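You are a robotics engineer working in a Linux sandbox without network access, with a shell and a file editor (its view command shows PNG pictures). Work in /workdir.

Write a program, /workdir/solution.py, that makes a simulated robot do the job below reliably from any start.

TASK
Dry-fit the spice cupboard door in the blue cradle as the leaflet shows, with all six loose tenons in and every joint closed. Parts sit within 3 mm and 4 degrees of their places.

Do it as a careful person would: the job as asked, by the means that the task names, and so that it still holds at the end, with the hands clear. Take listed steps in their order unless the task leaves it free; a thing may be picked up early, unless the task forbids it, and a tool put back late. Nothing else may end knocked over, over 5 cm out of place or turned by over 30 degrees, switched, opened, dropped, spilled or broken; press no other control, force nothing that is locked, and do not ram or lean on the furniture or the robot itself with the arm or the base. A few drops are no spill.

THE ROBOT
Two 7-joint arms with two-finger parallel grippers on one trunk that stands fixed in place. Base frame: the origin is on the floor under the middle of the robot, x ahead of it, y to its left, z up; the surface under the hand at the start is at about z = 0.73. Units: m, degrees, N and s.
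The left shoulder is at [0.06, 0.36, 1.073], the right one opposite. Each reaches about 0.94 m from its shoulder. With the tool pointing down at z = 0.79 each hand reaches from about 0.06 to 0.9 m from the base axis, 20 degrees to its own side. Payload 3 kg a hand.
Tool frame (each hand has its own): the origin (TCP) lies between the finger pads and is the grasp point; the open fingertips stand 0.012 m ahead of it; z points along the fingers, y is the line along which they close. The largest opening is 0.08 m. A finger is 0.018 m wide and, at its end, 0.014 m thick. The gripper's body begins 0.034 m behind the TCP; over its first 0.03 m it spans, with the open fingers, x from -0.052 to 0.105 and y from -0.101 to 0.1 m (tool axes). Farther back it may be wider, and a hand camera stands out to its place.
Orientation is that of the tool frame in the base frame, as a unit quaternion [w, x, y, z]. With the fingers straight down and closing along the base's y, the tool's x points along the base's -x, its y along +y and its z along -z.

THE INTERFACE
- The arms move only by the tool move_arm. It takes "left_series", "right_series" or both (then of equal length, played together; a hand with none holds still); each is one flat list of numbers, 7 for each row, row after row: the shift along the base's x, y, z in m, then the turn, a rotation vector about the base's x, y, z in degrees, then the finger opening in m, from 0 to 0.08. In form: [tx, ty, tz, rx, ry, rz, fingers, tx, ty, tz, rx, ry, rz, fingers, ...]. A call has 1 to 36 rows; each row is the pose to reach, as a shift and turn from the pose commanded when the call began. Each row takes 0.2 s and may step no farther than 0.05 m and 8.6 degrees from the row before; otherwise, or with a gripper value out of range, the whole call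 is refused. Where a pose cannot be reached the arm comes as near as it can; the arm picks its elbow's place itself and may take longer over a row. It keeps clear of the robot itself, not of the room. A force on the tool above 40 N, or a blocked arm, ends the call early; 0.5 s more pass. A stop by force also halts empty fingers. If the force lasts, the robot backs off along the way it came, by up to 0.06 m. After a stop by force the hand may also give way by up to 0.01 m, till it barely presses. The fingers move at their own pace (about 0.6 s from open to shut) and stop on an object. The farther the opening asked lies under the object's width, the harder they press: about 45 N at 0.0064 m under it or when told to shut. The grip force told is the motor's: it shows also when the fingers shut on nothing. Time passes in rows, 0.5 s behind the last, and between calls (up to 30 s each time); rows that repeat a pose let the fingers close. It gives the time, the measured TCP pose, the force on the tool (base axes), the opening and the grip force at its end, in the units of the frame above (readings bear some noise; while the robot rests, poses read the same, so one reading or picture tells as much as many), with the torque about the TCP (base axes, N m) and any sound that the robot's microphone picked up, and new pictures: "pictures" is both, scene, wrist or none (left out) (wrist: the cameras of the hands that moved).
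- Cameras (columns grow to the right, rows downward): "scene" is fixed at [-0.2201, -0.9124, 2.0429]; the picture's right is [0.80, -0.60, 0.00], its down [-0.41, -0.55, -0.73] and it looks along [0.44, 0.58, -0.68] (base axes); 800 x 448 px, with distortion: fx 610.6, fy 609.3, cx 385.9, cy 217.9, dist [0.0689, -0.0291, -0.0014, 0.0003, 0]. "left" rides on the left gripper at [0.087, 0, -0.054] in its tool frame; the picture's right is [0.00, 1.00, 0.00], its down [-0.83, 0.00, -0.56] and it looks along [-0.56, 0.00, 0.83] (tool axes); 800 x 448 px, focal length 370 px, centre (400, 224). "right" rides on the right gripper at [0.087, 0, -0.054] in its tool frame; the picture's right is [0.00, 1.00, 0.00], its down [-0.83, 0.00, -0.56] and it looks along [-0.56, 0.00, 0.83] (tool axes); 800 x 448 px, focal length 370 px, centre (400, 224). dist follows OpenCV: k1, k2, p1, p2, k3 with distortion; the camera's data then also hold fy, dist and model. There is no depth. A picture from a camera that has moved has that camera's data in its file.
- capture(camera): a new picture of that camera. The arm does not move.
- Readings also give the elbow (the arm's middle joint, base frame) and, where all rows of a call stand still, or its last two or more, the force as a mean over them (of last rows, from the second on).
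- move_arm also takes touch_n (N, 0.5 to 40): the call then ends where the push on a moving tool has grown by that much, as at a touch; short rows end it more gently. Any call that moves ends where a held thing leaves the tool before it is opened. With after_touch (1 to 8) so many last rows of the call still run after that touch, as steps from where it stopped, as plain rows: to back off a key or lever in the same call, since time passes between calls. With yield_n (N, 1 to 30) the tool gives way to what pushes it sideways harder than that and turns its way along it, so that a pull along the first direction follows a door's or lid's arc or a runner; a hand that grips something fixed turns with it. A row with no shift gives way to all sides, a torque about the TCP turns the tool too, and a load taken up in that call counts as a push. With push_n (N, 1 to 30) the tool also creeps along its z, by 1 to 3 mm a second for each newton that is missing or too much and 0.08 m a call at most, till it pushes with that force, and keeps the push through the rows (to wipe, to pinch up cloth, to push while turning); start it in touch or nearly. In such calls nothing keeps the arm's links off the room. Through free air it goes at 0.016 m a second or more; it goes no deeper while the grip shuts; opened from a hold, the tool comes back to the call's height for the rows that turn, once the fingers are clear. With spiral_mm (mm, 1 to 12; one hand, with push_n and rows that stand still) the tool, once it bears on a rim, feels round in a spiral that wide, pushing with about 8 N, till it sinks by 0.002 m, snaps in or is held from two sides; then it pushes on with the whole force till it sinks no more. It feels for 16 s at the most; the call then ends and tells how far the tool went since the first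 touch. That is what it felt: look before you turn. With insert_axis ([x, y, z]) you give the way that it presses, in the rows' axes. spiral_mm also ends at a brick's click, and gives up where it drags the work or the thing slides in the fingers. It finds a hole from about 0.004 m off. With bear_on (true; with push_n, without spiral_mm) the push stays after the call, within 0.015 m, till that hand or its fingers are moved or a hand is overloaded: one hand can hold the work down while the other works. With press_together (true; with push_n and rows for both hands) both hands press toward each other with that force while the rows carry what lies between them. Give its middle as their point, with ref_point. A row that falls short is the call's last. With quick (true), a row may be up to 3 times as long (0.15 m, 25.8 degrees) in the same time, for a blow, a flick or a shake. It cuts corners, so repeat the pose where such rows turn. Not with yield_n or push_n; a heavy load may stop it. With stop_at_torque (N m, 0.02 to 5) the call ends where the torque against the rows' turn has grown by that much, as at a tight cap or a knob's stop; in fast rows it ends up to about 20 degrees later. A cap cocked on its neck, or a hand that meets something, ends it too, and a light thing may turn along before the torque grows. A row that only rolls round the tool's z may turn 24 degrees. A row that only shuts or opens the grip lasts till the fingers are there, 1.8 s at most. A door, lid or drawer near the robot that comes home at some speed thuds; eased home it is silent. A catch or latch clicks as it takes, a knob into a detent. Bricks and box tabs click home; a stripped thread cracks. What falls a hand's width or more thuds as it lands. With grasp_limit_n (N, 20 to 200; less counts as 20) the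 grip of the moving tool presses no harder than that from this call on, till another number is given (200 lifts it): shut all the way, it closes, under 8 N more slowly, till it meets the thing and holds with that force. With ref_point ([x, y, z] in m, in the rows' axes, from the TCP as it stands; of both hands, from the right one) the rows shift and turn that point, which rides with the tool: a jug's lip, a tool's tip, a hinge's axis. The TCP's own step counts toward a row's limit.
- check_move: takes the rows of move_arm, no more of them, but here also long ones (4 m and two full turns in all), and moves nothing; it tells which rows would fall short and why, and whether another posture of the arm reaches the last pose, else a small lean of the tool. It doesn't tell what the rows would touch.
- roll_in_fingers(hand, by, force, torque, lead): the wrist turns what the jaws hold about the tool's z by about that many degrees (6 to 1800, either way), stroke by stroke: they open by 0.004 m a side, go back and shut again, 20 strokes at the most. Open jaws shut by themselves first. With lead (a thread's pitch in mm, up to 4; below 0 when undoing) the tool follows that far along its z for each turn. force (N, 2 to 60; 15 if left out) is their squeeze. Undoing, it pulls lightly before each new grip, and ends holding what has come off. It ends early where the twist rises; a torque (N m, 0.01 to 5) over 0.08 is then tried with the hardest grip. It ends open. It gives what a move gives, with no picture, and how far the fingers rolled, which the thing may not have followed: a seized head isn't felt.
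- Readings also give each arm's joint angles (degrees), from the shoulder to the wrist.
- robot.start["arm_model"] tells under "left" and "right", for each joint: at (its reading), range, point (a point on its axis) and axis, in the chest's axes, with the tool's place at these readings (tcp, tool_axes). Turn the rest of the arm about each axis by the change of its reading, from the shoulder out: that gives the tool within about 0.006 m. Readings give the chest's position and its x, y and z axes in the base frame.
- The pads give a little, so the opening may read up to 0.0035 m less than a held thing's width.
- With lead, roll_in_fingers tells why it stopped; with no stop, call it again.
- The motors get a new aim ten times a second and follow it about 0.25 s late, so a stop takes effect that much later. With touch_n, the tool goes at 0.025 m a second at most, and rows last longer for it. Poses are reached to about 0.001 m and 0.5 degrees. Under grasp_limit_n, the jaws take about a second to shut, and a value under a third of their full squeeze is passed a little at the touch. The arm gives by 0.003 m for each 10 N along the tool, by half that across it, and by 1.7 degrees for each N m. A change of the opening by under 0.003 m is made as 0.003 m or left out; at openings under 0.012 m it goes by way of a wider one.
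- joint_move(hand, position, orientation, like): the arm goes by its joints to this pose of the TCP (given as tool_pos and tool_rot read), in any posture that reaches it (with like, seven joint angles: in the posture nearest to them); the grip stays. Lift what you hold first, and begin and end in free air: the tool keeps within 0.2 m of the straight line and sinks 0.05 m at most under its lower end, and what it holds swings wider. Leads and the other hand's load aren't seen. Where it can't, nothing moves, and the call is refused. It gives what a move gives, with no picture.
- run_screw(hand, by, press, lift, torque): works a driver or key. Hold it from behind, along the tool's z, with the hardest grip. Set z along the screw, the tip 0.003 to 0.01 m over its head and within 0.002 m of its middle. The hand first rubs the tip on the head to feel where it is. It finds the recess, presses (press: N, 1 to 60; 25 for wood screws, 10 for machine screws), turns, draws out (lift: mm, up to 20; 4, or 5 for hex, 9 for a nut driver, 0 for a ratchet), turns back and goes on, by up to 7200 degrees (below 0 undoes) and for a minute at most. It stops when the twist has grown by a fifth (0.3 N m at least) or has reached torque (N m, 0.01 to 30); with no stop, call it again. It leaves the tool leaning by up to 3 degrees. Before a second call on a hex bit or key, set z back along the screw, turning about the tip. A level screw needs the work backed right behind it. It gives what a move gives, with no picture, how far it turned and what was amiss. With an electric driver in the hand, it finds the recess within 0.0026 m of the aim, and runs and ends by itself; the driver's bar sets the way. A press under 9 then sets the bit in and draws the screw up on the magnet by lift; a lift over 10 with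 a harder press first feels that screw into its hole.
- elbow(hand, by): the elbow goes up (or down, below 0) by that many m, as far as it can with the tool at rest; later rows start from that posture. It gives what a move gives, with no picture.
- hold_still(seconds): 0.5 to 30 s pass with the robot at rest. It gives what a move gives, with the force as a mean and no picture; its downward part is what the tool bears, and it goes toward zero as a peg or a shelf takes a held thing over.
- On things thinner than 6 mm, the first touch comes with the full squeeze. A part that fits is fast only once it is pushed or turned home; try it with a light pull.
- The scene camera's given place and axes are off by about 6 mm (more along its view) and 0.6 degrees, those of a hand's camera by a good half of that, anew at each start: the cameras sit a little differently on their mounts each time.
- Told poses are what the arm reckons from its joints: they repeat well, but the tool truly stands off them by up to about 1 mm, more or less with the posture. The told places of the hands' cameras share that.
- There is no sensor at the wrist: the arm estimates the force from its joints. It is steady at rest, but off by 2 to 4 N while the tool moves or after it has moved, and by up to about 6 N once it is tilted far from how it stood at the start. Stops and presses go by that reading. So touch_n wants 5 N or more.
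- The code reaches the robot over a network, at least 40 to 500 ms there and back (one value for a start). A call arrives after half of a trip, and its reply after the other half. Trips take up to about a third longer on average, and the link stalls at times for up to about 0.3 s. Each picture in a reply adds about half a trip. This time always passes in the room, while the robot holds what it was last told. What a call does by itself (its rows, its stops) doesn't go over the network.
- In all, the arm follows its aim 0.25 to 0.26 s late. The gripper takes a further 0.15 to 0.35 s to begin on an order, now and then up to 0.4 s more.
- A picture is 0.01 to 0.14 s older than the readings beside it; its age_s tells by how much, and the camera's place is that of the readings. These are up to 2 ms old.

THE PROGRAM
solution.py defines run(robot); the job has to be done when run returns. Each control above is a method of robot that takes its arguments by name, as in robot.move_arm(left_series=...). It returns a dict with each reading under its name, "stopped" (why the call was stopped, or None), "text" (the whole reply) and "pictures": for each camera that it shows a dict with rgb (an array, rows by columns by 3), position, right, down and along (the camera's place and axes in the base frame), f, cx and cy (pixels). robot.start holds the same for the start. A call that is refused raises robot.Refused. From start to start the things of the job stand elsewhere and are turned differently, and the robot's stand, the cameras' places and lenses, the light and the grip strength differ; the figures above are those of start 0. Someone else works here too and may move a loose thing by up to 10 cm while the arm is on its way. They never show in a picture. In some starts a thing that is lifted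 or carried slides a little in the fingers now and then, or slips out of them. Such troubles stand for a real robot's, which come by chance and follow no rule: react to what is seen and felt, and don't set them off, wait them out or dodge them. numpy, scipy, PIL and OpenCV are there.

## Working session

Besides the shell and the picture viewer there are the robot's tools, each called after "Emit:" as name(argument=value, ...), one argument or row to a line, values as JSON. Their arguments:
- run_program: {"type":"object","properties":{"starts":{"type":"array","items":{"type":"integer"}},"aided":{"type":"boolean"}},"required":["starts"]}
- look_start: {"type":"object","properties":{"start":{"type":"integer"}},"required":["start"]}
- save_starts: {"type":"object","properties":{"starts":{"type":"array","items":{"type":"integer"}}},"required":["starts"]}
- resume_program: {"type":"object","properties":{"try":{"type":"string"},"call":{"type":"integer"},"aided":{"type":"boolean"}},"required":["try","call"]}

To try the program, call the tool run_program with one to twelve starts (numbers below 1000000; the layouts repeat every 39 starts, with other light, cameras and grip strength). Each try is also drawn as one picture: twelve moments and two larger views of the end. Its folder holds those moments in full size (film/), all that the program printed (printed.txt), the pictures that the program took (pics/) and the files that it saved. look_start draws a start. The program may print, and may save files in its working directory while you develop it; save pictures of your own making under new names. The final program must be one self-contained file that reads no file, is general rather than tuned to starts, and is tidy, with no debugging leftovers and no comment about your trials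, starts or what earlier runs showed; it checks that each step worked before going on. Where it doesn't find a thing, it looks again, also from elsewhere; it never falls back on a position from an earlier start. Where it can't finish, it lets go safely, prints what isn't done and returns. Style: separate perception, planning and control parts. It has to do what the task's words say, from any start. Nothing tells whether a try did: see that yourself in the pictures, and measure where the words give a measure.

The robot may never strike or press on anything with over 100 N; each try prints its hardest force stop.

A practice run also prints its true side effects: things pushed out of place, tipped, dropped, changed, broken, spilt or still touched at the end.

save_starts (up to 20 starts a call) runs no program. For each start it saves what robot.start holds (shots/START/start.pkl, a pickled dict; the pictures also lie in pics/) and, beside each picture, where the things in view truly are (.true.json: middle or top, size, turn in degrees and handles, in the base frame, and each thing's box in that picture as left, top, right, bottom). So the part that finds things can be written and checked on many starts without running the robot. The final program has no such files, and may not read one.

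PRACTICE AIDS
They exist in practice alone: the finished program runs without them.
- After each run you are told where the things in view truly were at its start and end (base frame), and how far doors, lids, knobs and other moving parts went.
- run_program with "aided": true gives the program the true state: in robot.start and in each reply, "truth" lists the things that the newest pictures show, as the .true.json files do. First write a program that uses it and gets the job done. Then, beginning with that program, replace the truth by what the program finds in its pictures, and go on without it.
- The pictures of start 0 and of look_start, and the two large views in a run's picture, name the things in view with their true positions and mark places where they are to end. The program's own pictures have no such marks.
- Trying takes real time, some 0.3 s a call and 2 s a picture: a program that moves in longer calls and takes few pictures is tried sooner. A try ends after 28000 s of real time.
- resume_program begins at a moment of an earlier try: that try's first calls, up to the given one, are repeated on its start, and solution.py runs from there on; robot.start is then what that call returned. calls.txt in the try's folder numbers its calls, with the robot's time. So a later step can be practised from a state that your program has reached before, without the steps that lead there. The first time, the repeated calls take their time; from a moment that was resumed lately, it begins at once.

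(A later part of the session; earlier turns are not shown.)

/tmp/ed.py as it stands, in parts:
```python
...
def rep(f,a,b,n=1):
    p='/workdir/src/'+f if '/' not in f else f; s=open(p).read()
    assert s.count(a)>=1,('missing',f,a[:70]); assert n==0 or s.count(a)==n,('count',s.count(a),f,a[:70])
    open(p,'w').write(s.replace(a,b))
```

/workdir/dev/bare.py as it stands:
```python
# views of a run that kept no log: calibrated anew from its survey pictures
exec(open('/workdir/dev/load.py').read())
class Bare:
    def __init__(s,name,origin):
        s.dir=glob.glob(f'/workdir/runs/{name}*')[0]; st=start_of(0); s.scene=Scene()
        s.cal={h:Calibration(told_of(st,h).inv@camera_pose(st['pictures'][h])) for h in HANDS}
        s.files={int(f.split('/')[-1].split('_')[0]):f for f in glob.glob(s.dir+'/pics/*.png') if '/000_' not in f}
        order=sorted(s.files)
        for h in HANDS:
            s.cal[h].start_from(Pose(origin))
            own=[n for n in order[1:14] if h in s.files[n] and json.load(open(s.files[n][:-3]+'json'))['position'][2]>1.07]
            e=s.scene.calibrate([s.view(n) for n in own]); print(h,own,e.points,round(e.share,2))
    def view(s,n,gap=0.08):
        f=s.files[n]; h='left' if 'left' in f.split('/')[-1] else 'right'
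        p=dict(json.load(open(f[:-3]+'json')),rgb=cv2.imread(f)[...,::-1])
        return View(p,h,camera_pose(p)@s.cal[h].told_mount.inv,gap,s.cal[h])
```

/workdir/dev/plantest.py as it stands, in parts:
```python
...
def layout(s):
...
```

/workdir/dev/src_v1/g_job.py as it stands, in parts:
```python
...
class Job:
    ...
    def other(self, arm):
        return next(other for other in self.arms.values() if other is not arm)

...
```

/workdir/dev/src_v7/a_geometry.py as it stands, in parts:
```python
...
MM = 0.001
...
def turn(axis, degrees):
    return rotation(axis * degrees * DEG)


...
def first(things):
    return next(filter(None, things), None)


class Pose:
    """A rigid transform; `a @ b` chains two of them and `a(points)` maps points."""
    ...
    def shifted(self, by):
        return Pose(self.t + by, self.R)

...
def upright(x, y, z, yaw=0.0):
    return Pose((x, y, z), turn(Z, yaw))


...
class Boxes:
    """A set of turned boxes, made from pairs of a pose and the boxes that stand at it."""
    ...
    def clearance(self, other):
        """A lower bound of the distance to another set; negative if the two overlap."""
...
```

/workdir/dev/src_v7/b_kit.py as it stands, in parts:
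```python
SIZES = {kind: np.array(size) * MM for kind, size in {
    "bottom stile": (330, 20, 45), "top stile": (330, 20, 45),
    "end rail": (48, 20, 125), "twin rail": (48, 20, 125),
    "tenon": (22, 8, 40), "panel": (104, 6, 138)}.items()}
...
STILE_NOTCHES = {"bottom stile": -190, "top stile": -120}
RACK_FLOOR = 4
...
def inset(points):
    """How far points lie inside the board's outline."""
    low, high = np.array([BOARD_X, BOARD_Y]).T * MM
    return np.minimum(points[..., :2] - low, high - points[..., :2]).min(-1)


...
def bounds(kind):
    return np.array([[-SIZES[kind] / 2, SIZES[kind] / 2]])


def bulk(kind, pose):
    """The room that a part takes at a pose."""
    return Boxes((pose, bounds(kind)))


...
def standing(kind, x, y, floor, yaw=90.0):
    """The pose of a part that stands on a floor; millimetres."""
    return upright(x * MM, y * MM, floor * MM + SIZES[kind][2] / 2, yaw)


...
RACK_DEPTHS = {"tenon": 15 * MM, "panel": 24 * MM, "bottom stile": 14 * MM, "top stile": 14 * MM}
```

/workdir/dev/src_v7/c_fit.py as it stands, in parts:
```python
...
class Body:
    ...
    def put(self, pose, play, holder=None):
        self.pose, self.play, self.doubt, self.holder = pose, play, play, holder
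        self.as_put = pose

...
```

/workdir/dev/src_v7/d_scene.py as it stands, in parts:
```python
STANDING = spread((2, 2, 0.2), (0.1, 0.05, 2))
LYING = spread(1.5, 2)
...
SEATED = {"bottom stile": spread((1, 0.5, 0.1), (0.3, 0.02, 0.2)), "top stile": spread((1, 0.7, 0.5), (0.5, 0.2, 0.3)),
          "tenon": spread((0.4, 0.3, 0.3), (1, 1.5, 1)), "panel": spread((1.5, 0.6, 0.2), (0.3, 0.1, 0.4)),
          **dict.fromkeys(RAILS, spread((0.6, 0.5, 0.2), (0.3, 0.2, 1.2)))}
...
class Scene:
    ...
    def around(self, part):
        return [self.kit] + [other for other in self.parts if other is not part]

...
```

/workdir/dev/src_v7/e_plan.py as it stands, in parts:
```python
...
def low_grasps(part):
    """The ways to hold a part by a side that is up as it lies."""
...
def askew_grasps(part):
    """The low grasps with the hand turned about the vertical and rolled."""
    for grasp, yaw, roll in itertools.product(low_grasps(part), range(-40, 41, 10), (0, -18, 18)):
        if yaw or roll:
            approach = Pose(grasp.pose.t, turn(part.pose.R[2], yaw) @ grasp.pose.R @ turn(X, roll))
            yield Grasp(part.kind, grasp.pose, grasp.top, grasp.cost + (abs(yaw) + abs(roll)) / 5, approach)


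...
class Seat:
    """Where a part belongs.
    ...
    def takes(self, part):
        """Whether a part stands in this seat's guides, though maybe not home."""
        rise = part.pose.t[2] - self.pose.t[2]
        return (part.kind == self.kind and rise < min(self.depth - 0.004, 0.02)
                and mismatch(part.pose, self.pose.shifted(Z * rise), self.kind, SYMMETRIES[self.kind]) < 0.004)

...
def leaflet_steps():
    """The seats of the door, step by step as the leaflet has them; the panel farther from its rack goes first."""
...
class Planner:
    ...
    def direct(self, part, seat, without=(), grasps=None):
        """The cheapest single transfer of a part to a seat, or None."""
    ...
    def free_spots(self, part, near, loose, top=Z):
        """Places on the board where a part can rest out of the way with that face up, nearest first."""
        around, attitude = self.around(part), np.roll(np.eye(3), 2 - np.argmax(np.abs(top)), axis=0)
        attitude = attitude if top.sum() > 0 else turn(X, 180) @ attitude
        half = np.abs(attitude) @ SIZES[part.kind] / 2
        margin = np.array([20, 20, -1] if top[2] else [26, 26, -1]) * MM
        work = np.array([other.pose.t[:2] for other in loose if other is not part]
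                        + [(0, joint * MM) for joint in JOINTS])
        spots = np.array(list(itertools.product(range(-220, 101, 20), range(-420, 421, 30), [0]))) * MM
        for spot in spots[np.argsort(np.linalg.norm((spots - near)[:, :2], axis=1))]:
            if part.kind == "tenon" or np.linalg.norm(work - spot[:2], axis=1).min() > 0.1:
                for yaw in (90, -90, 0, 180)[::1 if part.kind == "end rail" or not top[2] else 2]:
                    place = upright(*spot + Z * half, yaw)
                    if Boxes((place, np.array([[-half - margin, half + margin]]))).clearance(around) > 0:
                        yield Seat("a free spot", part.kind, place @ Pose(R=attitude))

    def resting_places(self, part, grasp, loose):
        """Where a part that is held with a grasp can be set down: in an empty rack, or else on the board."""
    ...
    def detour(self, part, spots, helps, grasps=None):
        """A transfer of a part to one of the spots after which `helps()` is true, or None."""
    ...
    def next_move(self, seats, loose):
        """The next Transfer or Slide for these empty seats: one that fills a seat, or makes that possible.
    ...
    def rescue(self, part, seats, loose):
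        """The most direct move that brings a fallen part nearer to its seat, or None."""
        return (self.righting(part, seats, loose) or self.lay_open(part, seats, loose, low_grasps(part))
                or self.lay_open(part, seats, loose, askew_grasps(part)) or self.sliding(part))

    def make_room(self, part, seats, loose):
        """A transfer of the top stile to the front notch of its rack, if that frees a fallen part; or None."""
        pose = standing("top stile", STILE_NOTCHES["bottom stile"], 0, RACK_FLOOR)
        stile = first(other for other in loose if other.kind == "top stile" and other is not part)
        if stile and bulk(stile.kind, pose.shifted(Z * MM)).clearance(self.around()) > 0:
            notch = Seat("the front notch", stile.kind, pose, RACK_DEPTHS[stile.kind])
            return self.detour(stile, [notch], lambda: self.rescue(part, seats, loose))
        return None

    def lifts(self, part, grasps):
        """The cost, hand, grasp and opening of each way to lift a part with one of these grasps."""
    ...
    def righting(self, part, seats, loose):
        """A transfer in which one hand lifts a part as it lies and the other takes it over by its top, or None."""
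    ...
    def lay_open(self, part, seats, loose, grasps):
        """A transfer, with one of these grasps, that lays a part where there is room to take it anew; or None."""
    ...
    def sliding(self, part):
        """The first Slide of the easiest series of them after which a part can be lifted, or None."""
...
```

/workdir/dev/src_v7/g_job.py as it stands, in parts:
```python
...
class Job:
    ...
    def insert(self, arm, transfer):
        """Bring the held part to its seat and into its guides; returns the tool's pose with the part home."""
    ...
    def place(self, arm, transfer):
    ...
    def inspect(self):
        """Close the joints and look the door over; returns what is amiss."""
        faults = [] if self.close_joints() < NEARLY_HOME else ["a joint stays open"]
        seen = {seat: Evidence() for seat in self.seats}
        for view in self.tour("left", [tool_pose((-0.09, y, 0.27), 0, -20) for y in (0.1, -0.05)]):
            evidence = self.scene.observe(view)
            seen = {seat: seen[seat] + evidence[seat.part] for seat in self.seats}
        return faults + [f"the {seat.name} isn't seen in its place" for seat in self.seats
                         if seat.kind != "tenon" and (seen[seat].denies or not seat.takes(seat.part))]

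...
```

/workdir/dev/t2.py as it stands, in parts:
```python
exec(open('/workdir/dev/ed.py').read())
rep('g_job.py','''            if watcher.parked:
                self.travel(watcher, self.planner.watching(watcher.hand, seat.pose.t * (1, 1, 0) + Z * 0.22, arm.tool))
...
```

```bash
cd /workdir; cat src/d_scene.py
```

```text
STANDING = spread((2, 2, 0.2), (0.1, 0.05, 2))
LYING = spread(1.5, 2)
RACKED = {"tenon": spread((0.4, 0.4, 0.1), (0.7, 0.5, 1)), "panel": spread((1, 1.5, 0.1), (1.5, 0.2, 0.5))}
SEATED = {"bottom stile": spread((1, 0.5, 0.1), (0.3, 0.02, 0.2)), "top stile": spread((1, 0.7, 0.5), (0.5, 0.2, 0.3)),
          "tenon": spread((0.4, 0.3, 0.3), (1, 1.5, 1)), "panel": spread((1.5, 0.6, 0.2), (0.3, 0.1, 0.4)),
          **dict.fromkeys(RAILS, spread((0.6, 0.5, 0.2), (0.3, 0.2, 1.2)))}
EVERYWHERE = np.array([(-0.38, -0.56, -0.008), (0.2, 0.56, 0.24)])


def agreement(view, body, others):
    """How much better than by chance a body's edges match a picture as it stands."""
    samples = Samples(view, [body], others)
    if not samples.search(3):
        return 0.0
    misses, trust = samples.match(1.0)
    return (trust * np.exp(-0.5 * (misses / (1.2 * samples.zoom)) ** 2) - 0.5).sum()


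def best_guess(view, part, guesses, others=()):
    """That pose of a part from which it can be fitted best to a view.

    The guesses are pairs of a pose and a cost for its unlikeliness, the expected one first.
    """
    trials = {Body(part.kind, pose, part.play, part.holder): cost for pose, cost in guesses}

    def merit(trial):
        return agreement(view, trial, others) - trials[trial]

    finalists = dict.fromkeys([next(iter(trials)), *sorted(trials, key=merit)[-5:]])
    for trial in finalists:
        fit_part(trial, [view], others)
    return max(finalists, key=merit).as_put


def slides(part):
    """Guesses for a held part, which may have slid down or swung in the fingers since they took it."""
    down = unit(-part.holder.tool.R[2] * (1, 0, 1))
    return [(Pose(down * slide, turn(Y, swing)) @ part.as_put, 1.5 * (slide > 0) + 0.7 * abs(swing))
            for slide in np.arange(0, GRIP_DEPTHS[part.kind], MM) for swing in (0, -2, 2, -4, 4, -7, 7, -11, 11)]


def lengthwise(part):
    """Guesses for a stile, whose place along its length shows only at its ends."""
    return [(part.pose @ Pose(X * shift * MM), 8 * (shift != 0)) for shift in sorted(range(-45, 46), key=abs)]


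def jolts(part):
    """Guesses for a part that may have shifted, or tipped about its foot, by more than its play."""
    foot = Pose(-Z * SIZES[part.kind] / 2 * (part.play is not LYING))
    draws = np.r_[np.zeros((1, 6)), np.random.default_rng(0).normal(size=(200, 6))]
    return [(part.pose @ foot.nudged(1.7 * draw * part.play) @ foot.inv, np.linalg.norm(draw)) for draw in draws]


def witness(part, views, others):
    """The weight of the evidence for a part just as it stands, its fine details included."""
    sets = [Samples(view, [part], others) for view in views]
    return sum(samples.evidence()[part].weight for samples in sets if samples.search(3, crowded_too=True))


def best_turn(kind, pose, views, others):
    """Which way round a part fits best at a pose: the weight of the evidence for that, and the turned pose."""
    poses = [pose @ half_turn for half_turn in HALF_TURNS[:1 if SYMMETRIES[kind] is HALF_TURNS else 4]]
    return max(((witness(Body(kind, turned), views, others), turned) for turned in poses), key=lambda option: option[0])


def at_rest(kind, pose):
    """The body of a part that was seen at a pose: top end up, and plumb if it stands on a floor."""
    pose = max((pose @ half_turn for half_turn in SYMMETRIES[kind]), key=lambda turned: turned.R[2, 2])
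    x, y, foot = pose.t / MM - Z * SIZES[kind] / 2 / MM
    floor = min((-BOARD_THICKNESS, 0, RACK_FLOOR), key=lambda floor: abs(foot - floor))
    if pose.lean > 3 or abs(foot - floor) > 2:
        return Body(kind, pose, LYING)
    if kind == "panel":
        return Body(kind, pose, RACKED[kind])
    return Body(kind, standing(kind, x, y, floor, pose.yaw), STANDING)


def core(kind, pose):
    """The middle of a part, or of its upper half if it stands; no other part reaches in there."""
    return Boxes((pose, bounds(kind) * 0.3 + Z * SIZES[kind] * 0.3 * pose.R[2, 2]))


def has_room(part, others):
    return core(part.kind, part.pose).clearance(Boxes(*[(other.place, bounds(other.kind)) for other in others])) > 0


class Scene:
    """The kit and its parts as last seen, and the kinds of the parts whose place isn't known.

    While lost parts are searched for, their `ghosts` stay where they were last.
    """

    def __init__(self):
        self.kit = Body("kit", Pose())
        self.parts = [Body(kind, pose, RACKED.get(kind, STANDING)) for kind, pose in RACK_PLACES]
        self.missing = ["end rail", "end rail", "twin rail"]
        self.leaflet = Body("leaflet", upright(BOARD_X[1] * MM + 0.012, 0.13, -BOARD_THICKNESS * MM) @ LEAFLET_LEAN)
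        self.ghosts, self.first_maps = [], []
        self.last_seen = np.array([-0.15, 0.3, 0])

    def calibrate(self, views):
        """Settle one arm's calibration on its survey views; returns the evidence for the kit."""
        both = [self.kit, Body("fingertips", Pose(), holder=views[0])]
        for bodies, blur in (([self.kit], 6), (both, 6), (both, 2.5)):
            views[0].calibration.doubt()
            evidence = Evidence()
            for view in views:
                view.arm_error, view.doubt = Pose(), ARM_ERROR
                evidence += fit_view(view, bodies, (), self.parts, calibrate=True, blur=blur)[self.kit]
        for view in views:
            view.arm_error, view.doubt = Pose(), ARM_ERROR
            self.locate(view)
        return evidence

    def locate(self, view):
        """Work out from the kit alone where a view was taken; from more guesses while that fits badly."""
        expected, doubt, hiding, fits = view.arm_error, view.doubt, self.parts + self.other_hand(view), []
        for shift in [np.zeros(3)] * 2 + [axis * side * MM for axis in np.eye(3) for side in (3, -3)]:
            view.arm_error, view.doubt = expected.shifted(shift), ARM_ERROR * 2 if fits else doubt
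            evidence = fit_view(view, [self.kit], (), hiding, blur=5 if fits else 2.5)[self.kit]
            unlikeliness = 15 * bool(fits) + np.sum((view.arm_error.t / ARM_ERROR[:3]) ** 2)
            fits.append((evidence.weight - unlikeliness, evidence.share, view.arm_error, view.doubt))
            if evidence.share > 0.72 or evidence.points < 60:
                break
        _, share, view.arm_error, fitted_doubt = max(fits, key=lambda fit: fit[0])
        if share > 0.65:
            view.calibration.errors.append((view.told, view.arm_error, fitted_doubt))
        view.doubt = doubt

    def observe(self, view):
        """Fit the whole scene to a view; returns the evidence for each body.

        A panel in the camera's own hand shows only its narrow edge, which tells too little.
        """
        edge_on = [part for part in self.parts if part.kind == "panel" and view.carries(part)]
        loose, hand = [part for part in self.parts if part not in edge_on], self.other_hand(view)
        for part in filter(view.carries, loose):
            part.pose, part.doubt = self.caught_slide(part, view), part.play
        self.locate(view)
        for part in loose:
            if part.holder and not view.carries(part):
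                part.pose, part.doubt = best_guess(view, part, slides(part), hand), part.play
                if "stile" in part.kind:
                    fit_part(part, [view], hand)
                    part.pose = best_guess(view, part, lengthwise(part), hand)
        return fit_view(view, [self.kit, *loose], loose, edge_on + hand)

    def other_hand(self, view):
        """The hand that a view doesn't belong to, in a list, if it holds a part."""
        return [hand_of(part.holder) for part in self.parts if part.holder and not view.carries(part)]

    def around(self, part):
        return [self.kit] + [other for other in self.parts if other is not part]

    def weigh(self, part, views, blur=2.5):
        """Fit one part alone to some views; returns the evidence for it."""
        return fit_part(part, views, self.around(part), blur)

    def align(self, stile, views):
        """Fit a stile to some views although it may be well off along its length; returns the evidence for it."""
        others = self.around(stile)
        self.weigh(stile, views)
        stile.pose, _ = max(lengthwise(stile), key=lambda guess: sum(
            agreement(view, Body(stile.kind, guess[0]), others) for view in views) - guess[1])
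        return self.weigh(stile, views)

    def catch(self, part, view):
        """Find a part in one view although it may be well off; returns the evidence for it."""
        others = self.around(part) + self.other_hand(view)
        part.pose = best_guess(view, part, jolts(part), others)
        return fit_part(part, [view], others)

    def caught_slide(self, part, view):
        """The pose of a part in the hand whose view this is."""
        part.pose = best_guess(view, part, slides(part))
        fit_part(part, [view])
        return part.pose

    def recheck(self, part, views):
        """The evidence for a part about where it is thought to be, which is left as it is."""
        return fit_part(Body(part.kind, part.pose, LYING), views, self.around(part), 4)

    def is_mistaken(self, part, view):
        """Whether a view shows a part's grooves to be otherwise than thought."""
        others = self.around(part)
        best = max(best_turn(kind, part.place, [view], others)[0] for kind in family_of(part.kind))
        return witness(part, [view], others) < best - 3

    def lose(self, part):
        self.parts.remove(part)
        self.missing.append(part.kind)
        self.ghosts.append(Body(part.kind, part.place, LYING))
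        self.last_seen = part.place.t * (1, 1, not part.holder)
        part.holder = None

    def edge_maps(self, views):
        return [EdgeMap(view, [self.kit, *self.parts], [self.leaflet, Body("label", Pose())]) for view in views]

    def search(self, views, region=EVERYWHERE, places=()):
        """Look in a region of the views for the missing parts, and return those found.

        `places` adds pairs of a kind and a likely pose.
        """
        known = len(self.parts)
        places = [*places, *RACK_PLACES, *((ghost.kind, ghost.pose) for ghost in self.ghosts)]
        for family in FAMILIES:
            wanted, shape = [kind for kind in self.missing if kind in family], family[-1]
            if wanted:
                guesses = standing_places(shape, views, region, len(wanted) + 2)
                guesses += likely_poses(shape, self.edge_maps(views), self.first_maps, region)[:len(wanted) + 3]
                guesses += [pose for kind, pose in places if kind in family]
                self.identify(wanted, self.traces(family, guesses, views)[:len(wanted)], views)
        self.first_maps = self.first_maps or self.edge_maps(views)
        return self.parts[known:]

    def traces(self, family, guesses, views):
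        """The distinct poses near these guesses at which a part of some family shows, clearest first."""
        found, taken = [], list(self.parts)
        for rough in (Body(family[0], pose, LYING) for pose in guesses):
            if has_room(rough, taken) and self.weigh(rough, views, 4).share > 0.35:
                readings = {kind: best_turn(kind, rough.pose, views, self.around(None)) for kind in family}
                kind = max(family, key=lambda kind: readings[kind][0])
                part = Body(kind, readings[kind][1], LYING)
                found.append((self.weigh(part, views), part))
        for evidence, part in sorted(found, key=lambda trace: -trace[0].weight):
            if evidence.proves and has_room(part, taken) and self.is_plausible(part, views):
                taken.append(part)
        return [part.pose for part in taken[len(self.parts):]]

    def is_plausible(self, part, views):
        """Whether a part that seems to show rests on something and matches three views, in two directions at least.

        Edges that would be there without it don't count.
        """
        others, counts = self.around(part), np.zeros((len(views), 2, 3))
        for view, count in zip(views, counts):
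            samples = Samples(view, [part], others)
            if samples.search(3):
                new = ~Samples(view, others).explains(samples.pixels, samples.normals)
                count[:] = np.array([new, new & samples.agreeing()]) @ np.abs(samples.along)
        points, agreeing = counts.sum(0)
        supports = Boxes(*[(body.place, body.shape.boxes) for body in (Body("table", Pose()), self.leaflet, *others)])
        return ((counts[:, 1].sum(1) >= 8).sum() >= 3 and (agreeing >= 6).sum() >= 2
                and np.all(agreeing > 0.55 * points - 2)
                and bulk(part.kind, part.pose).clearance(supports) < 4 * MM
                and part.pose(corners(part.kind))[:, 2].min() > -(BOARD_THICKNESS + 4) * MM)

    def identify(self, kinds, poses, views):
        """Share out these kinds among the things found at these poses, as suits the views best."""
        readings = [{kind: best_turn(kind, pose, views, self.around(None)) for kind in set(kinds)} for pose in poses]
        best = max(itertools.permutations(kinds, len(poses)),
                   key=lambda order: sum(reading[kind][0] for kind, reading in zip(order, readings)))
        for kind, reading in zip(best, readings):
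            part = at_rest(kind, reading[kind][1])
            self.align(part, views) if "stile" in kind else self.weigh(part, views, 1.5)
            self.missing.remove(kind)
            self.parts.append(part)
```

```bash
cd /workdir; cat dev/falltest.py; cat dev/slidetest.py | head -40; python3 - <<'EOF'
import sys; sys.path.insert(0,'dev')
import cv2, numpy as np
ims=[cv2.imread(f'/workdir/runs/038_start330/pics/{n}') for n in ('386_left.png','390_left.png','486_right.png','492_right.png')]
cv2.imwrite('/workdir/v/t.png',np.vstack([np.hstack(ims[:2]),np.hstack(ims[2:])]))
EOF
```

```text
__name__='x'
exec(open('/workdir/dev/plantest.py').read())
kind=sys.argv[1]; N=int(sys.argv[2]); res=[]
def case(i):
    rng=np.random.default_rng(i)
    s=int(rng.integers(39)); org,sc,pl=layout(s); loose=list(sc.parts); steps=leaflet_steps()
    upto={'tenon':[1,4][i%2],'rail':2,'stile':[0,5][i%2],'panel':3}[kind]
    for step in steps[:upto]:
        for seat in step:
            p=[p for p in loose if p.kind==seat.kind][0]; loose.remove(p); seat.part=p; p.put(seat.pose,SEATED[p.kind])
    seats=steps[upto]; part=[p for p in loose if p.kind==seats[0].kind][0]; a,b=part.pose.t,seats[int(rng.integers(len(seats)))].pose.t
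    face=int(rng.random()<0.8) if 'stile' not in kind else 1
    att=turn(X,90*rng.choice([-1,1])) if face else turn(Y,90*rng.choice([-1,1]))
    around=pl.around(part)
    while True:
        c=a+(b-a)*rng.random()*0.8+rng.normal(size=3)*0.04; R=turn(Z,rng.random()*360 if 'stile' not in kind else 0)@(att if 'stile' not in kind else turn(Z,90+rng.normal()*8)@att)
        h=np.abs(R[2])@SIZES[part.kind]/2
        for z in (0,18,19,28,32,12,None):
            if z is None: break
            pose=Pose((c[0],c[1],z*MM+h+1e-4),R)
            if Boxes((pose,bounds(part.kind))).clearance(around)>0 and (Boxes((pose.shifted(-Z*MM),bounds(part.kind)*(0.3+0.7*np.abs(R[2])))).clearance(around)<0 or (z==18 and 'stile' in kind and -0.21<c[0]<-0.1)): break
        if z is not None and -0.245<c[0]<0.12: break
    part.put(pose,LYING); return s,org,sc,pl,part,seats,loose,face
if N>0:
  for i in range(N):
    s,org,sc,pl,part,seats,loose,face=case(i); t0=time.time(); how='-'
    for name,f in (('R',lambda:pl.righting(part,seats,loose)),('L',lambda:pl.lay_open(part,seats,loose,low_grasps(part))),('A',lambda:pl.lay_open(part,seats,loose,askew_grasps(part))),('D',lambda:pl.sliding(part)),('M',lambda:pl.make_room(part,seats,loose))):
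        t=f()
        if t: how=name; break
    res.append(how)
    if how in 'DM-': print(i,s,org[:2],'face',face,(part.pose.t*1000).round(),round(part.pose.yaw),how,(getattr(t,'shift',0)*1000,(part.pose@t.start).t*1000-part.pose.t*1000 if how=='D' else 0) if t else (len(pl.lifts(part,low_grasps(part))),len(pl.lifts(part,askew_grasps(part)))),'%.0fs'%(time.time()-t0),flush=True)
  print(kind,''.join(res))
exec(open('/workdir/dev/load.py').read())
for name in sys.argv[1:]:
    r=Run(name)
    for n,l in r.looks.items():
        if not any(h for k,p,play,h,*f in l['before']): continue
        v,sc,focus=r.state(n); part=[p for p in sc.parts if p.holder][0]
        # move the mount as the new fingertip outline does
        t0=time.time(); trials,scores=follow_slide(v,part); b=int(np.argmax(scores))
        f=lambda t:(part.pose.step_to(t.pose)/spread(1,1))[[0,2,4]]
        print(n,part.kind[:5],'stay %.0f'%scores[0],f(trials[0]),'best %.0f'%scores[b],f(trials[b]) if b else '','%.1fs'%(time.time()-t0))
```

View /workdir/v/t.png

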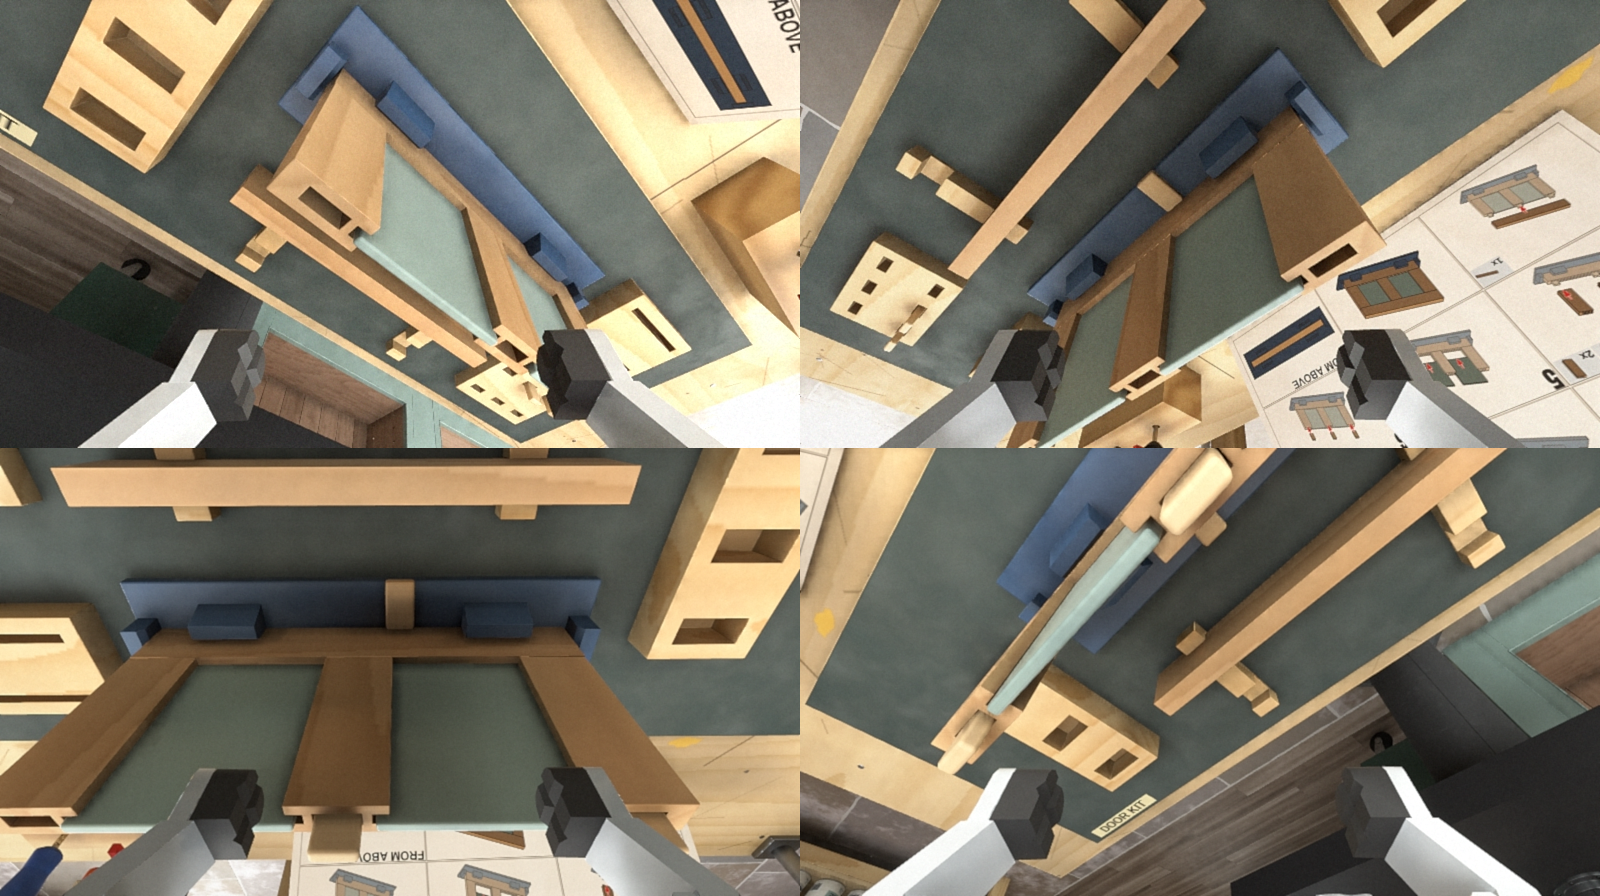

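```bash
cd /workdir; export OMP_NUM_THREADS=1 OPENBLAS_NUM_THREADS=1; nproc; cat dev/plantest.py | head -30; for d in runs/*/; do [ -f $d/log.txt ] && grep -A40 "left the tool" $d/log.txt | grep -E "NOTE recover|search .*\[\(" | head -2 | sed -E "s/array//g; s/clock.*//; s/' err.*//; s/ +/ /g" | tr '\n' ' ' | grep tenon | sed "s|^|$(basename $d) |" | cut -c1-170; done
```

```text
1
exec(open('/workdir/dev/load.py').read())
def layout(s):
    org,T=truth_of(s); st=start_of(s); sc=Scene(); sc.missing=[]
    for t in T:
        p=upright(*(np.array(t.get('centre',[0,0,0]))-org),t.get('yaw',0))
        if 'rail' in t['name']: sc.parts.append(Body(KIND[t['name']],p,STANDING))
        if t['name']=='grooved stile' and t['tilt']<90: [b for b in sc.parts if b.kind=='bottom stile'][0].pose=p
    L=pickle.load(open('/workdir/dev/leaflets.pkl','rb'))[s]
    if 0<L[0][1]: sc.leaflet.pose=Pose(*L)@LEAFLET_LEAN
    cal={h:Calibration(Pose()) for h in HANDS}
    for c in cal.values(): c.kit=Pose(org)
    return org,sc,Planner(sc,{h:Reach(st,h) for h in HANDS},cal)
def simulate(org,sc,pl):
    loose=list(sc.parts); out=[]; ok=True; extra=0
    for step in leaflet_steps():
        for n in range(10):
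            seats=[x for x in step if x.part is None]
            if not seats: break
            t=pl.next_move(seats,loose)
            if t is None: out.append('FAIL '+seats[0].name); return False,out,extra
            g=t.grasp.pose; e=Rotation.from_matrix(g.R@DOWN).as_euler('ZYX',degrees=True)
            tag=t.hand[0].upper()+('e' if t.grasp.width>0.03 else '')+('%+d'%round(e[1]) if abs(e[1])>1 else '')+('@%d'%round(g.t[0]*1000) if abs(g.t[0])>0.001 else '')+('~' if abs(t.grasp.approach.t[1])>1e-3 else '')+('n' if t.opening-t.grasp.width<0.02 else '')
            if t.seat in step: t.seat.part=t.part; loose.remove(t.part)
            else: tag='[%s %s>(%d,%d)]'%(tag,t.part.kind[:3],*(t.seat.pose.t[:2]*1000)); extra+=1
            t.part.pose=t.seat.pose; out.append(tag)
        else: out.append('LOOP'); return False,out,extra
        out.append('|')
    return True,out,extra
if __name__=='__main__':
  for s in map(int,sys.argv[1:]) if len(sys.argv)>1 else range(39):
014_start110  92 NOTE recover tenon held tool [-179.8 -339.7 76.6] gap 0.0  
014_start116 102 NOTE recover tenon held tool [ -93.7 -244.4 149.2] gap 0.0  
016_start120 103 NOTE recover tenon held [('l', ([ -3., -144., 132.]), 0.0)]  120 search 7 views 6s [('tenon', [-27.0, -169.0, 31.0], -118, 25,  
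017_start121  54 NOTE recover tenon held [('l', ([-180., -244., 75.]), 0.0)]   72 search 7 views 9s [('tenon', [-180.0, -244.0, 24.0], 88, 0,  
018_start173 104 NOTE recover tenon held [('l', ([ -37., -180., 131.]), 0.0)]  121 search 7 views 9s [('tenon', [-75.0, -194.0, 11.0], 180, 90,  
018_start179 105 NOTE recover tenon held [('l', ([-180., -337., 126.]), 0.0)]  123 search 7 views 14s [('tenon', [-181.0, -339.0, 24.0], 93, 5,  
018_start187  96 NOTE recover tenon held [('l', ([ -84., -137., 132.]), 0.0)]  113 search 7 views 8s [('tenon', [-90.0, -185.0, 5.0], 90, 88,  
019_start197  57 NOTE recover tenon held [('l', ([-167., -218., 163.]), 0.0)]   74 search 7 views 8s [('tenon', [-180.0, -244.0, 23.0], 89, 7,  
022_start215  54 NOTE recover tenon held [('l', ([-180., -245., 75.]), 0.0)]   72 search 7 views 8s [('tenon', [-181.0, -245.0, 24.0], 90, 0,  
027_start233 279 NOTE recover tenon held [('l', ([-126., -244., 162.]), 0.0)]  296 search 7 views 11s [('tenon', [-125.0, -245.0, 20.0], 90, 0,  
027_start257 287 NOTE recover tenon held [('l', ([-124., -239., 258.]), 0.0)]  305 search 7 views 12s [('tenon', [-126.0, -201.0, 20.0], 90, 0,  
027_start265 121 NOTE recover tenon held [('l', ([ -98., -250., 149.]), 0.0)]  139 search 7 views 11s [('tenon', [-141.0, -297.0, 39.0], -90, 0,  
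028_start245 117 NOTE recover tenon held [('l', ([-204., -60., 40.]), 0.0)]  134 search 7 views 21s [('tenon', [-203.0, -60.0, 5.0], 90, 88,  
028_start247 112 NOTE recover tenon held [('l', ([-200., -179., 151.]), 4.0)]  130 search 7 views 9s [('tenon', [-195.0, -193.0, 5.0], -60, 89,  
028_start249 113 NOTE recover tenon held [('r', ([-193., -173., 173.]), 0.0)]  129 search 6 views 7s [('tenon', [-200.0, -174.0, 5.0], -130, 88,  
```

```bash
cd /workdir; export OMP_NUM_THREADS=1 OPENBLAS_NUM_THREADS=1; cat > dev/foottest.py <<'EOF'
__name__='x'
exec(open('/workdir/dev/plantest.py').read())
def foot_case(s,x,y,yaw,face=1,done=2,upto=5):
    org,sc,pl=layout(s); loose=list(sc.parts); steps=leaflet_steps()
    for seat in [q for step in steps[:upto] for q in step]+steps[upto][:done]:
        p=[p for p in loose if p.kind==seat.kind][0]; loose.remove(p); seat.part=p; p.put(seat.pose,SEATED[p.kind])
    seats=steps[upto][done:]; part=[p for p in loose if p.kind=='tenon'][0]
    R=turn(Z,yaw)@(turn(X,90) if face else turn(Y,90)); h=np.abs(R[2])@SIZES['tenon']/2; around=pl.around(part)
    for z in (0,12):
        pose=Pose((x*MM,y*MM,z*MM+h+1e-4),R)
        if Boxes((pose,bounds('tenon'))).clearance(around)>0 and Boxes((pose.shifted(-Z*MM),bounds('tenon')*(0.1+0.9*np.abs(R[2])))).clearance(around)<0:
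            part.put(pose,LYING); return org,sc,pl,part,seats,loose
def solve(pl,part,seats,loose):
    for name,f in (('R',lambda:pl.righting(part,seats,loose)),('L',lambda:pl.lay_open(part,seats,loose,low_grasps(part))),('A',lambda:pl.lay_open(part,seats,loose,askew_grasps(part))),('D',lambda:pl.sliding(part))):
        t=f()
        if t: return name,t
    return '-',None
EOF
cat > /tmp/t.py <<'EOF'
exec(open('/workdir/dev/foottest.py').read())
for where in ('rack','front','gone'):
    org,sc,pl,part,seats,loose=foot_case(18,-32,30,90)
    st=[p for p in loose if p.kind=='top stile'][0]
    if where=='front': st.pose=standing('top stile',-190,0,4)
    if where=='gone': st.pose=standing('top stile',-60,390,0,0)
    t0=time.time(); how,t=solve(pl,part,seats,loose); print(where,how,'%.0fs'%(time.time()-t0), len(pl.lifts(part,low_grasps(part))), len(pl.lifts(part,askew_grasps(part))))
EOF
python3 /tmp/t.py
```

```text
rack - 7s 0 0
front - 8s 0 0
gone A 6s 0 3
```

```bash
cd /workdir; export OMP_NUM_THREADS=1 OPENBLAS_NUM_THREADS=1; cat >> dev/foottest.py <<'EOF'
def random_case(i,side=-1):
    rng=np.random.default_rng(i)
    while True:
        a=(int(rng.integers(39)),side*round(rng.uniform(15,95)),round(rng.uniform(-190,190)),round(rng.uniform(0,180)),int(rng.random()<0.85))
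        c=foot_case(*a)
        if c: return a,c
EOF
cat > /tmp/t.py <<'EOF'
exec(open('/workdir/dev/foottest.py').read())
for i in range(24):
    out=[]
    for where in ('rack','front','gone'):
        a,(org,sc,pl,part,seats,loose)=random_case(i)
        st=[p for p in loose if p.kind=='top stile'][0]
        if where=='front': st.pose=standing('top stile',-190,0,4)
        if where=='gone': st.pose=standing('top stile',-60,390,0,0)
        t0=time.time(); how,t=solve(pl,part,seats,loose); out.append('%s(%.0f)'%(how,time.time()-t0))
        if how in 'RL': break
    print(i,a,org[:2],*out,flush=True)
EOF
timeout 570 python3 /tmp/t.py
```

```text
0 (33, -37, -174, 3, 1) [0.73 0.06] A(5) A(6) L(1)
1 (19, -49, 125, 74, 1) [0.64 0.01] A(6) A(9) R(0)
2 (10, -73, -119, 10, 1) [0.68 0.11] A(21) L(8)
3 (3, -50, -8, 29, 1) [0.64 0.16] A(16) A(7) A(7)
4 (36, -45, 115, 31, 0) [0.58 0.11] A(7) A(7) A(7)
5 (26, -80, 6, 51, 1) [0.68 0.16] A(6) A(6) R(0)
6 (17, -42, -50, 67, 0) [0.73 0.16] A(11) A(9) A(13)
7 (24, -85, -188, 148, 1) [ 0.64 -0.04] A(15) A(5) L(1)
8 (12, -46, -24, 67, 1) [0.73 0.01] A(7) D(8) R(0)
9 (16, -38, 39, 140, 1) [0.73 0.06] -(8) -(8) D(8)
10 (20, -81, -61, 104, 1) [0.53 0.16] A(6) L(1)
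11 (5, -89, -163, 23, 0) [ 0.79 -0.04] R(0)
12 (9, -33, 65, 21, 0) [0.68 0.06] A(9) A(9) A(9)
13 (38, -80, -35, 93, 1) [0.73 0.11] L(1)
14 (5, -44, 77, 155, 1) [ 0.79 -0.04] A(7) A(10) A(7)
15 (36, -80, -59, 8, 1) [0.58 0.11] A(21) L(15)
16 (21, -49, -154, 63, 1) [0.58 0.11] D(9) D(9) A(7)
17 (32, -46, -27, 110, 1) [0.53 0.16] A(7) A(8) A(7)
18 (34, -72, -83, 15, 0) [ 0.79 -0.04] R(0)
19 (16, -72, 107, 97, 1) [0.73 0.06] L(1)
20 (20, -88, -158, 26, 1) [0.53 0.16] A(6) A(8) A(8)
21 (26, -83, 76, 40, 1) [0.68 0.16] A(14) A(6) A(7)
22 (22, -88, -42, 34, 1) [0.68 0.16] -(10) A(8) L(4)
23 (29, -48, -57, 11, 1) [0.73 0.11] L(9)
```

```bash
cd /workdir; cat dev/res286.py | cut -c1-400; cat dev/ed.py; cat dev/reg.sh; awk '$1>=300 && $1<=402 {printf "%s:%s%s ", $1,$2,($4=="joint_move"?"J":"")}' runs/038_start330/calls.txt
```

```text
# appends to solution.py the state of try 031_start286 just after the lower right tenon was let go or pressed
import base64,zlib,io,contextlib
exec(open('/workdir/dev/bare.py').read())
o=np.array([0.535,0.06,0.739]); b=Bare('031_start286',o)
steps=leaflet_steps(); parts=[(s.kind,(s.pose.t,s.pose.R),SEATED[s.kind],False) for s in steps[0]+steps[1][:2]]
keep=lambda k,p: k in('top stile','panel') or k=='tenon' and any(np.allclose(p.t[:2]*1000,q) for q in((-180,-339),(-125,-292),(-125,-339)))
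parts+=[(k,(p.t,p.R),RACKED.get(k,STANDING),True) for k,p in RACK_PLACES if keep(k,p)]
sc=b.scene; sc.parts=[Body(k,p,RACKED.get(k,STANDING)) for k,p in RACK_PLACES if k!='bottom stile']
V=[b.view(n) for n in (8,10,13,16,19,21,26,29,32,35,37)]
for v in V: sc.locate(v)
sc.leaflet.pose=find_leaflet(V) or sc.leaflet.pose
for p in sc.search(V): print(p.kind,p.pose.t*1000,p.pose.yaw); parts.append((p.kind,(p.pose.t,p.pose.R),STANDING,True))
st=start_of(286)
state={'plan':{'parts':parts,'kits':{h:(c.kit.t,c.kit.R) for h,c in b.cal.items()},'leaflet':(sc.leaflet.pose.t,sc.leaflet.pose.R)},'mounts':{h:(c.mount.t,c.mount.R) for h,c in b.cal.items()},
       'start':{k:v for k,v in st.items() if k not in('truth','text')},'origin':o}
for p in state['start']['pictures'].values(): p.pop('rgb',None)
src=open('/workdir/dev/mkresume.py').read(); body=src.split("write('''")[1].split("'''%")[0]
open('/workdir/dev/res286_tail.txt','w').write(body%base64.b64encode(zlib.compress(pickle.dumps(state)))+'''
_assemble=Job.assemble
def _first(job):
    seat=job.steps[1][2]; part=job.part=Body("tenon",seat.pose,SEATED["tenon"]); job.scene.parts.append(part); job.arms["left"].parked=True
    arm=job.arms["right"]; arm.opening=0.04; arm.move(arm.tool.shifted(Z*0.04)); job.confirm(arm,seat,part)
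_ONCE=[_first]
@_wrap(Job,"advance")
def _(old,job):
    return _ONCE.pop()(job) if _ONCE else old(job)
''')
import sys
def rep(f,a,b,n=1):
    p='/workdir/src/'+f if '/' not in f else f; s=open(p).read()
    assert s.count(a)>=1,('missing',f,a[:70]); assert n==0 or s.count(a)==n,('count',s.count(a),f,a[:70])
    open(p,'w').write(s.replace(a,b))
export OMP_NUM_THREADS=1 OPENBLAS_NUM_THREADS=1; cd /workdir
python3 dev/regress.py $1 018_start157 018_start160 018_start161 018_start163 018_start173 017_start123 &
python3 dev/regress.py $1 018_start179 018_start185 018_start187 018_start190 018_start194 017_start124; wait
300:585.0 301:585.8 302:588.5 303:589.3 304:590.4 305:593.0 306:595.6 307:597.0 308:597.9 309:598.9 310:600.5 311:601.6 312:603.2 313:604.0 314:605.3 315:606.2 316:607.8 317:608.8 318:609.6 319:610.4 320:611.8 321:613.0 322:614.6 323:615.5 324:616.3 325:617.5 326:618.8 327:619.6 328:624.3 329:625.3J 330:628.3 331:629.2J 332:634.0 333:634.9 334:637.1 335:638.5 336:640.2 337:644.8 338:645.6 339:646.7 340:648.5 341:653.2 342:654.1 343:656.8 344:657.6 345:660.4 346:661.2 347:663.9 348:664.7 349:667.7 350:668.5 351:671.2 352:672.1 353:696.1 354:697.6J 355:700.9 356:701.7 357:704.4 358:705.8 359:707.5 360:711.5 361:712.4 362:714.6 363:715.5 364:717.0 365:717.8 366:719.1 367:720.8 368:721.6 369:726.5 370:727.6J 371:731.6 372:732.5 373:734.7 374:735.5 375:736.5 376:737.8 377:739.4 378:744.2 379:745.1 380:747.3 381:748.2 382:750.3 383:751.5 384:752.3 385:753.6 386:755.0 387:756.2 388:757.9 389:758.7 390:759.6 391:760.4 392:761.2 393:762.1 394:763.1 395:764.4 396:765.9 397:766.7 398:770.9 399:771.7 400:774.8 401:775.7 402:794.6 
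```

```bash
cd /workdir; python3 - <<'EOF'
import cv2, numpy as np, glob
F=sorted(glob.glob('/workdir/runs/038_start332/pics/*.png'),key=lambda f:int(f.split('/')[-1].split('_')[0]))
print(F[-2:])
ims=[cv2.imread(f) for f in F[-2:]]
cv2.imwrite('/workdir/v/t.png',np.hstack(ims))
EOF
```

```text
['/workdir/runs/038_start332/pics/464_left.png', '/workdir/runs/038_start332/pics/466_left.png']
```

View /workdir/v/t.png

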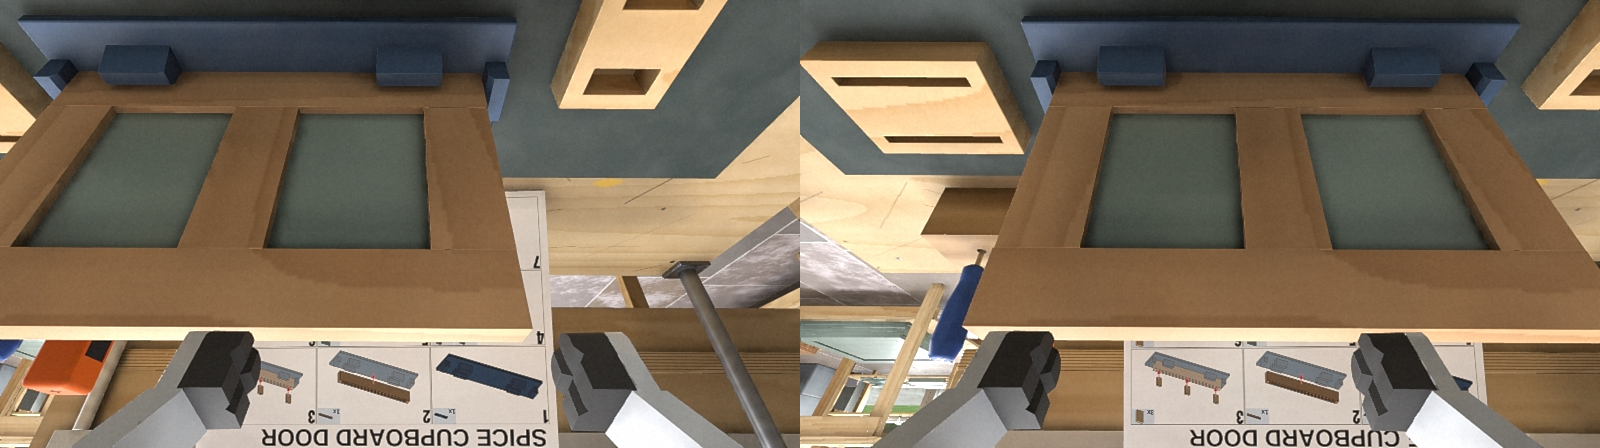

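```bash
cd /workdir; export OMP_NUM_THREADS=1 OPENBLAS_NUM_THREADS=1; cat > /tmp/e.py <<'EOF'
exec(open('/workdir/dev/ed.py').read())
rep('g_job.py','''        """Close the joints and look the door over; returns what is amiss."""''','''        """Close the joints and look the frame over, which hides the tenons and panel edges; returns what is amiss."""''')
rep('g_job.py','''        return faults + [f"the {seat.name} isn't seen in its place" for seat in self.seats
                         if seat.kind != "tenon" and (seen[seat].denies or not seat.takes(seat.part))]''','''        return faults + [f"the {seat.name} isn't seen in its place" for seat in self.seats
                         if seat.kind not in ("tenon", "panel") and (seen[seat].denies or not seat.takes(seat.part))]''')
rep('e_plan.py','''        """A transfer of the top stile to the front notch of its rack, if that frees a fallen part; or None."""
        pose = standing("top stile", STILE_NOTCHES["bottom stile"], 0, RACK_FLOOR)
        stile = first(other for other in loose if other.kind == "top stile" and other is not part)
        if stile and bulk(stile.kind, pose.shifted(Z * MM)).clearance(self.around()) > 0:
            notch = Seat("the front notch", stile.kind, pose, RACK_DEPTHS[stile.kind])
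            return self.detour(stile, [notch], lambda: self.rescue(part, seats, loose))
        return None
''','''        """A transfer of the top stile that frees a fallen part, or None: to the front notch, else to a board's end."""
        stile = first(other for other in loose if other.kind == "top stile" and other is not part)
        if stile is None:
            return None
        pose = standing(stile.kind, STILE_NOTCHES["bottom stile"], 0, RACK_FLOOR)
        notch = Seat("the front notch", stile.kind, pose, RACK_DEPTHS[stile.kind])
        ends = (spot for spot in self.free_spots(stile, np.array([-0.07, 0.38, 0]), loose)
                if abs(spot.pose.t[1] - part.pose.t[1]) > 0.2 and self.direct(stile, spot))
        is_vacant = bulk(stile.kind, pose.shifted(Z * MM)).clearance(self.around()) > 0
        spots = itertools.chain([notch] * bool(is_vacant), itertools.islice(ends, 1))
        return self.detour(stile, spots, lambda: self.rescue(part, seats, loose))
''')
rep('e_plan.py','''                    place = upright(*spot + Z * half, yaw)
                    if Boxes((place, np.array([[-half - margin, half + margin]]))).clearance(around) > 0:
                        yield Seat("a free spot", part.kind, place @ Pose(R=attitude))
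''','''                    place = upright(*spot + Z * half, yaw)
                    room = Boxes((place, np.array([[-half - margin, half + margin]])))
                    if inset(place([-half, half])).min() > 0 and room.clearance(around) > 0:
                        yield Seat("a free spot", part.kind, place @ Pose(R=attitude))
''')
EOF
python3 /tmp/e.py; cat > /tmp/t.py <<'EOF'
exec(open('/workdir/dev/foottest.py').read())
for a in [(18,-32,30,90),(16, -38, 39, 140, 1),(5,-32,30,90),(34,-32,-30,90),(20,-32,30,90),(0,-32,-30,90)]:
    org,sc,pl,part,seats,loose=foot_case(*a)
    t0=time.time(); t=pl.next_move(seats,loose); print(a,org,t and (t.part.kind,getattr(t,'seat',None) and (t.seat.name,t.seat.pose.t,t.seat.pose.yaw),t.hand),'%.0fs'%(time.time()-t0),flush=True)
    if t and t.part.kind=='top stile':
        t.part.put(t.seat.pose,STANDING); top=leaflet_steps()[-1][0]; u=pl.direct(t.part,top); print('   onward',u and (u.hand,u.cost))
EOF
timeout 570 python3 /tmp/t.py
```

```text
(18, -32, 30, 90) [0.73 0.01 0.74] ('top stile', ('a free spot', array([-0.08,  0.39,  0.02]), np.float64(0.0)), 'left') 25s
   onward ('left', np.float64(0.9203352340353075))
(16, -38, 39, 140, 1) [0.73 0.06 0.74] ('top stile', ('a free spot', array([-0.08,  0.39,  0.02]), np.float64(0.0)), 'left') 27s
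   onward ('left', np.float64(0.0))
(5, -32, 30, 90) [ 0.79 -0.04  0.74] ('top stile', ('a free spot', array([-0.08,  0.39,  0.02]), np.float64(0.0)), 'left') 15s
   onward None
(34, -32, -30, 90) [ 0.79 -0.04  0.74] ('top stile', ('a free spot', array([-0.08,  0.39,  0.02]), np.float64(0.0)), 'left') 16s
   onward None
(20, -32, 30, 90) [0.53 0.16 0.74] ('top stile', ('a free spot', array([-0.08,  0.39,  0.02]), np.float64(0.0)), 'left') 18s
   onward ('left', np.float64(0.4444444444444444))
(0, -32, -30, 90) [0.68 0.06 0.74] ('top stile', ('a free spot', array([-0.08,  0.39,  0.02]), np.float64(0.0)), 'left') 25s
   onward ('left', np.float64(0.0))
```

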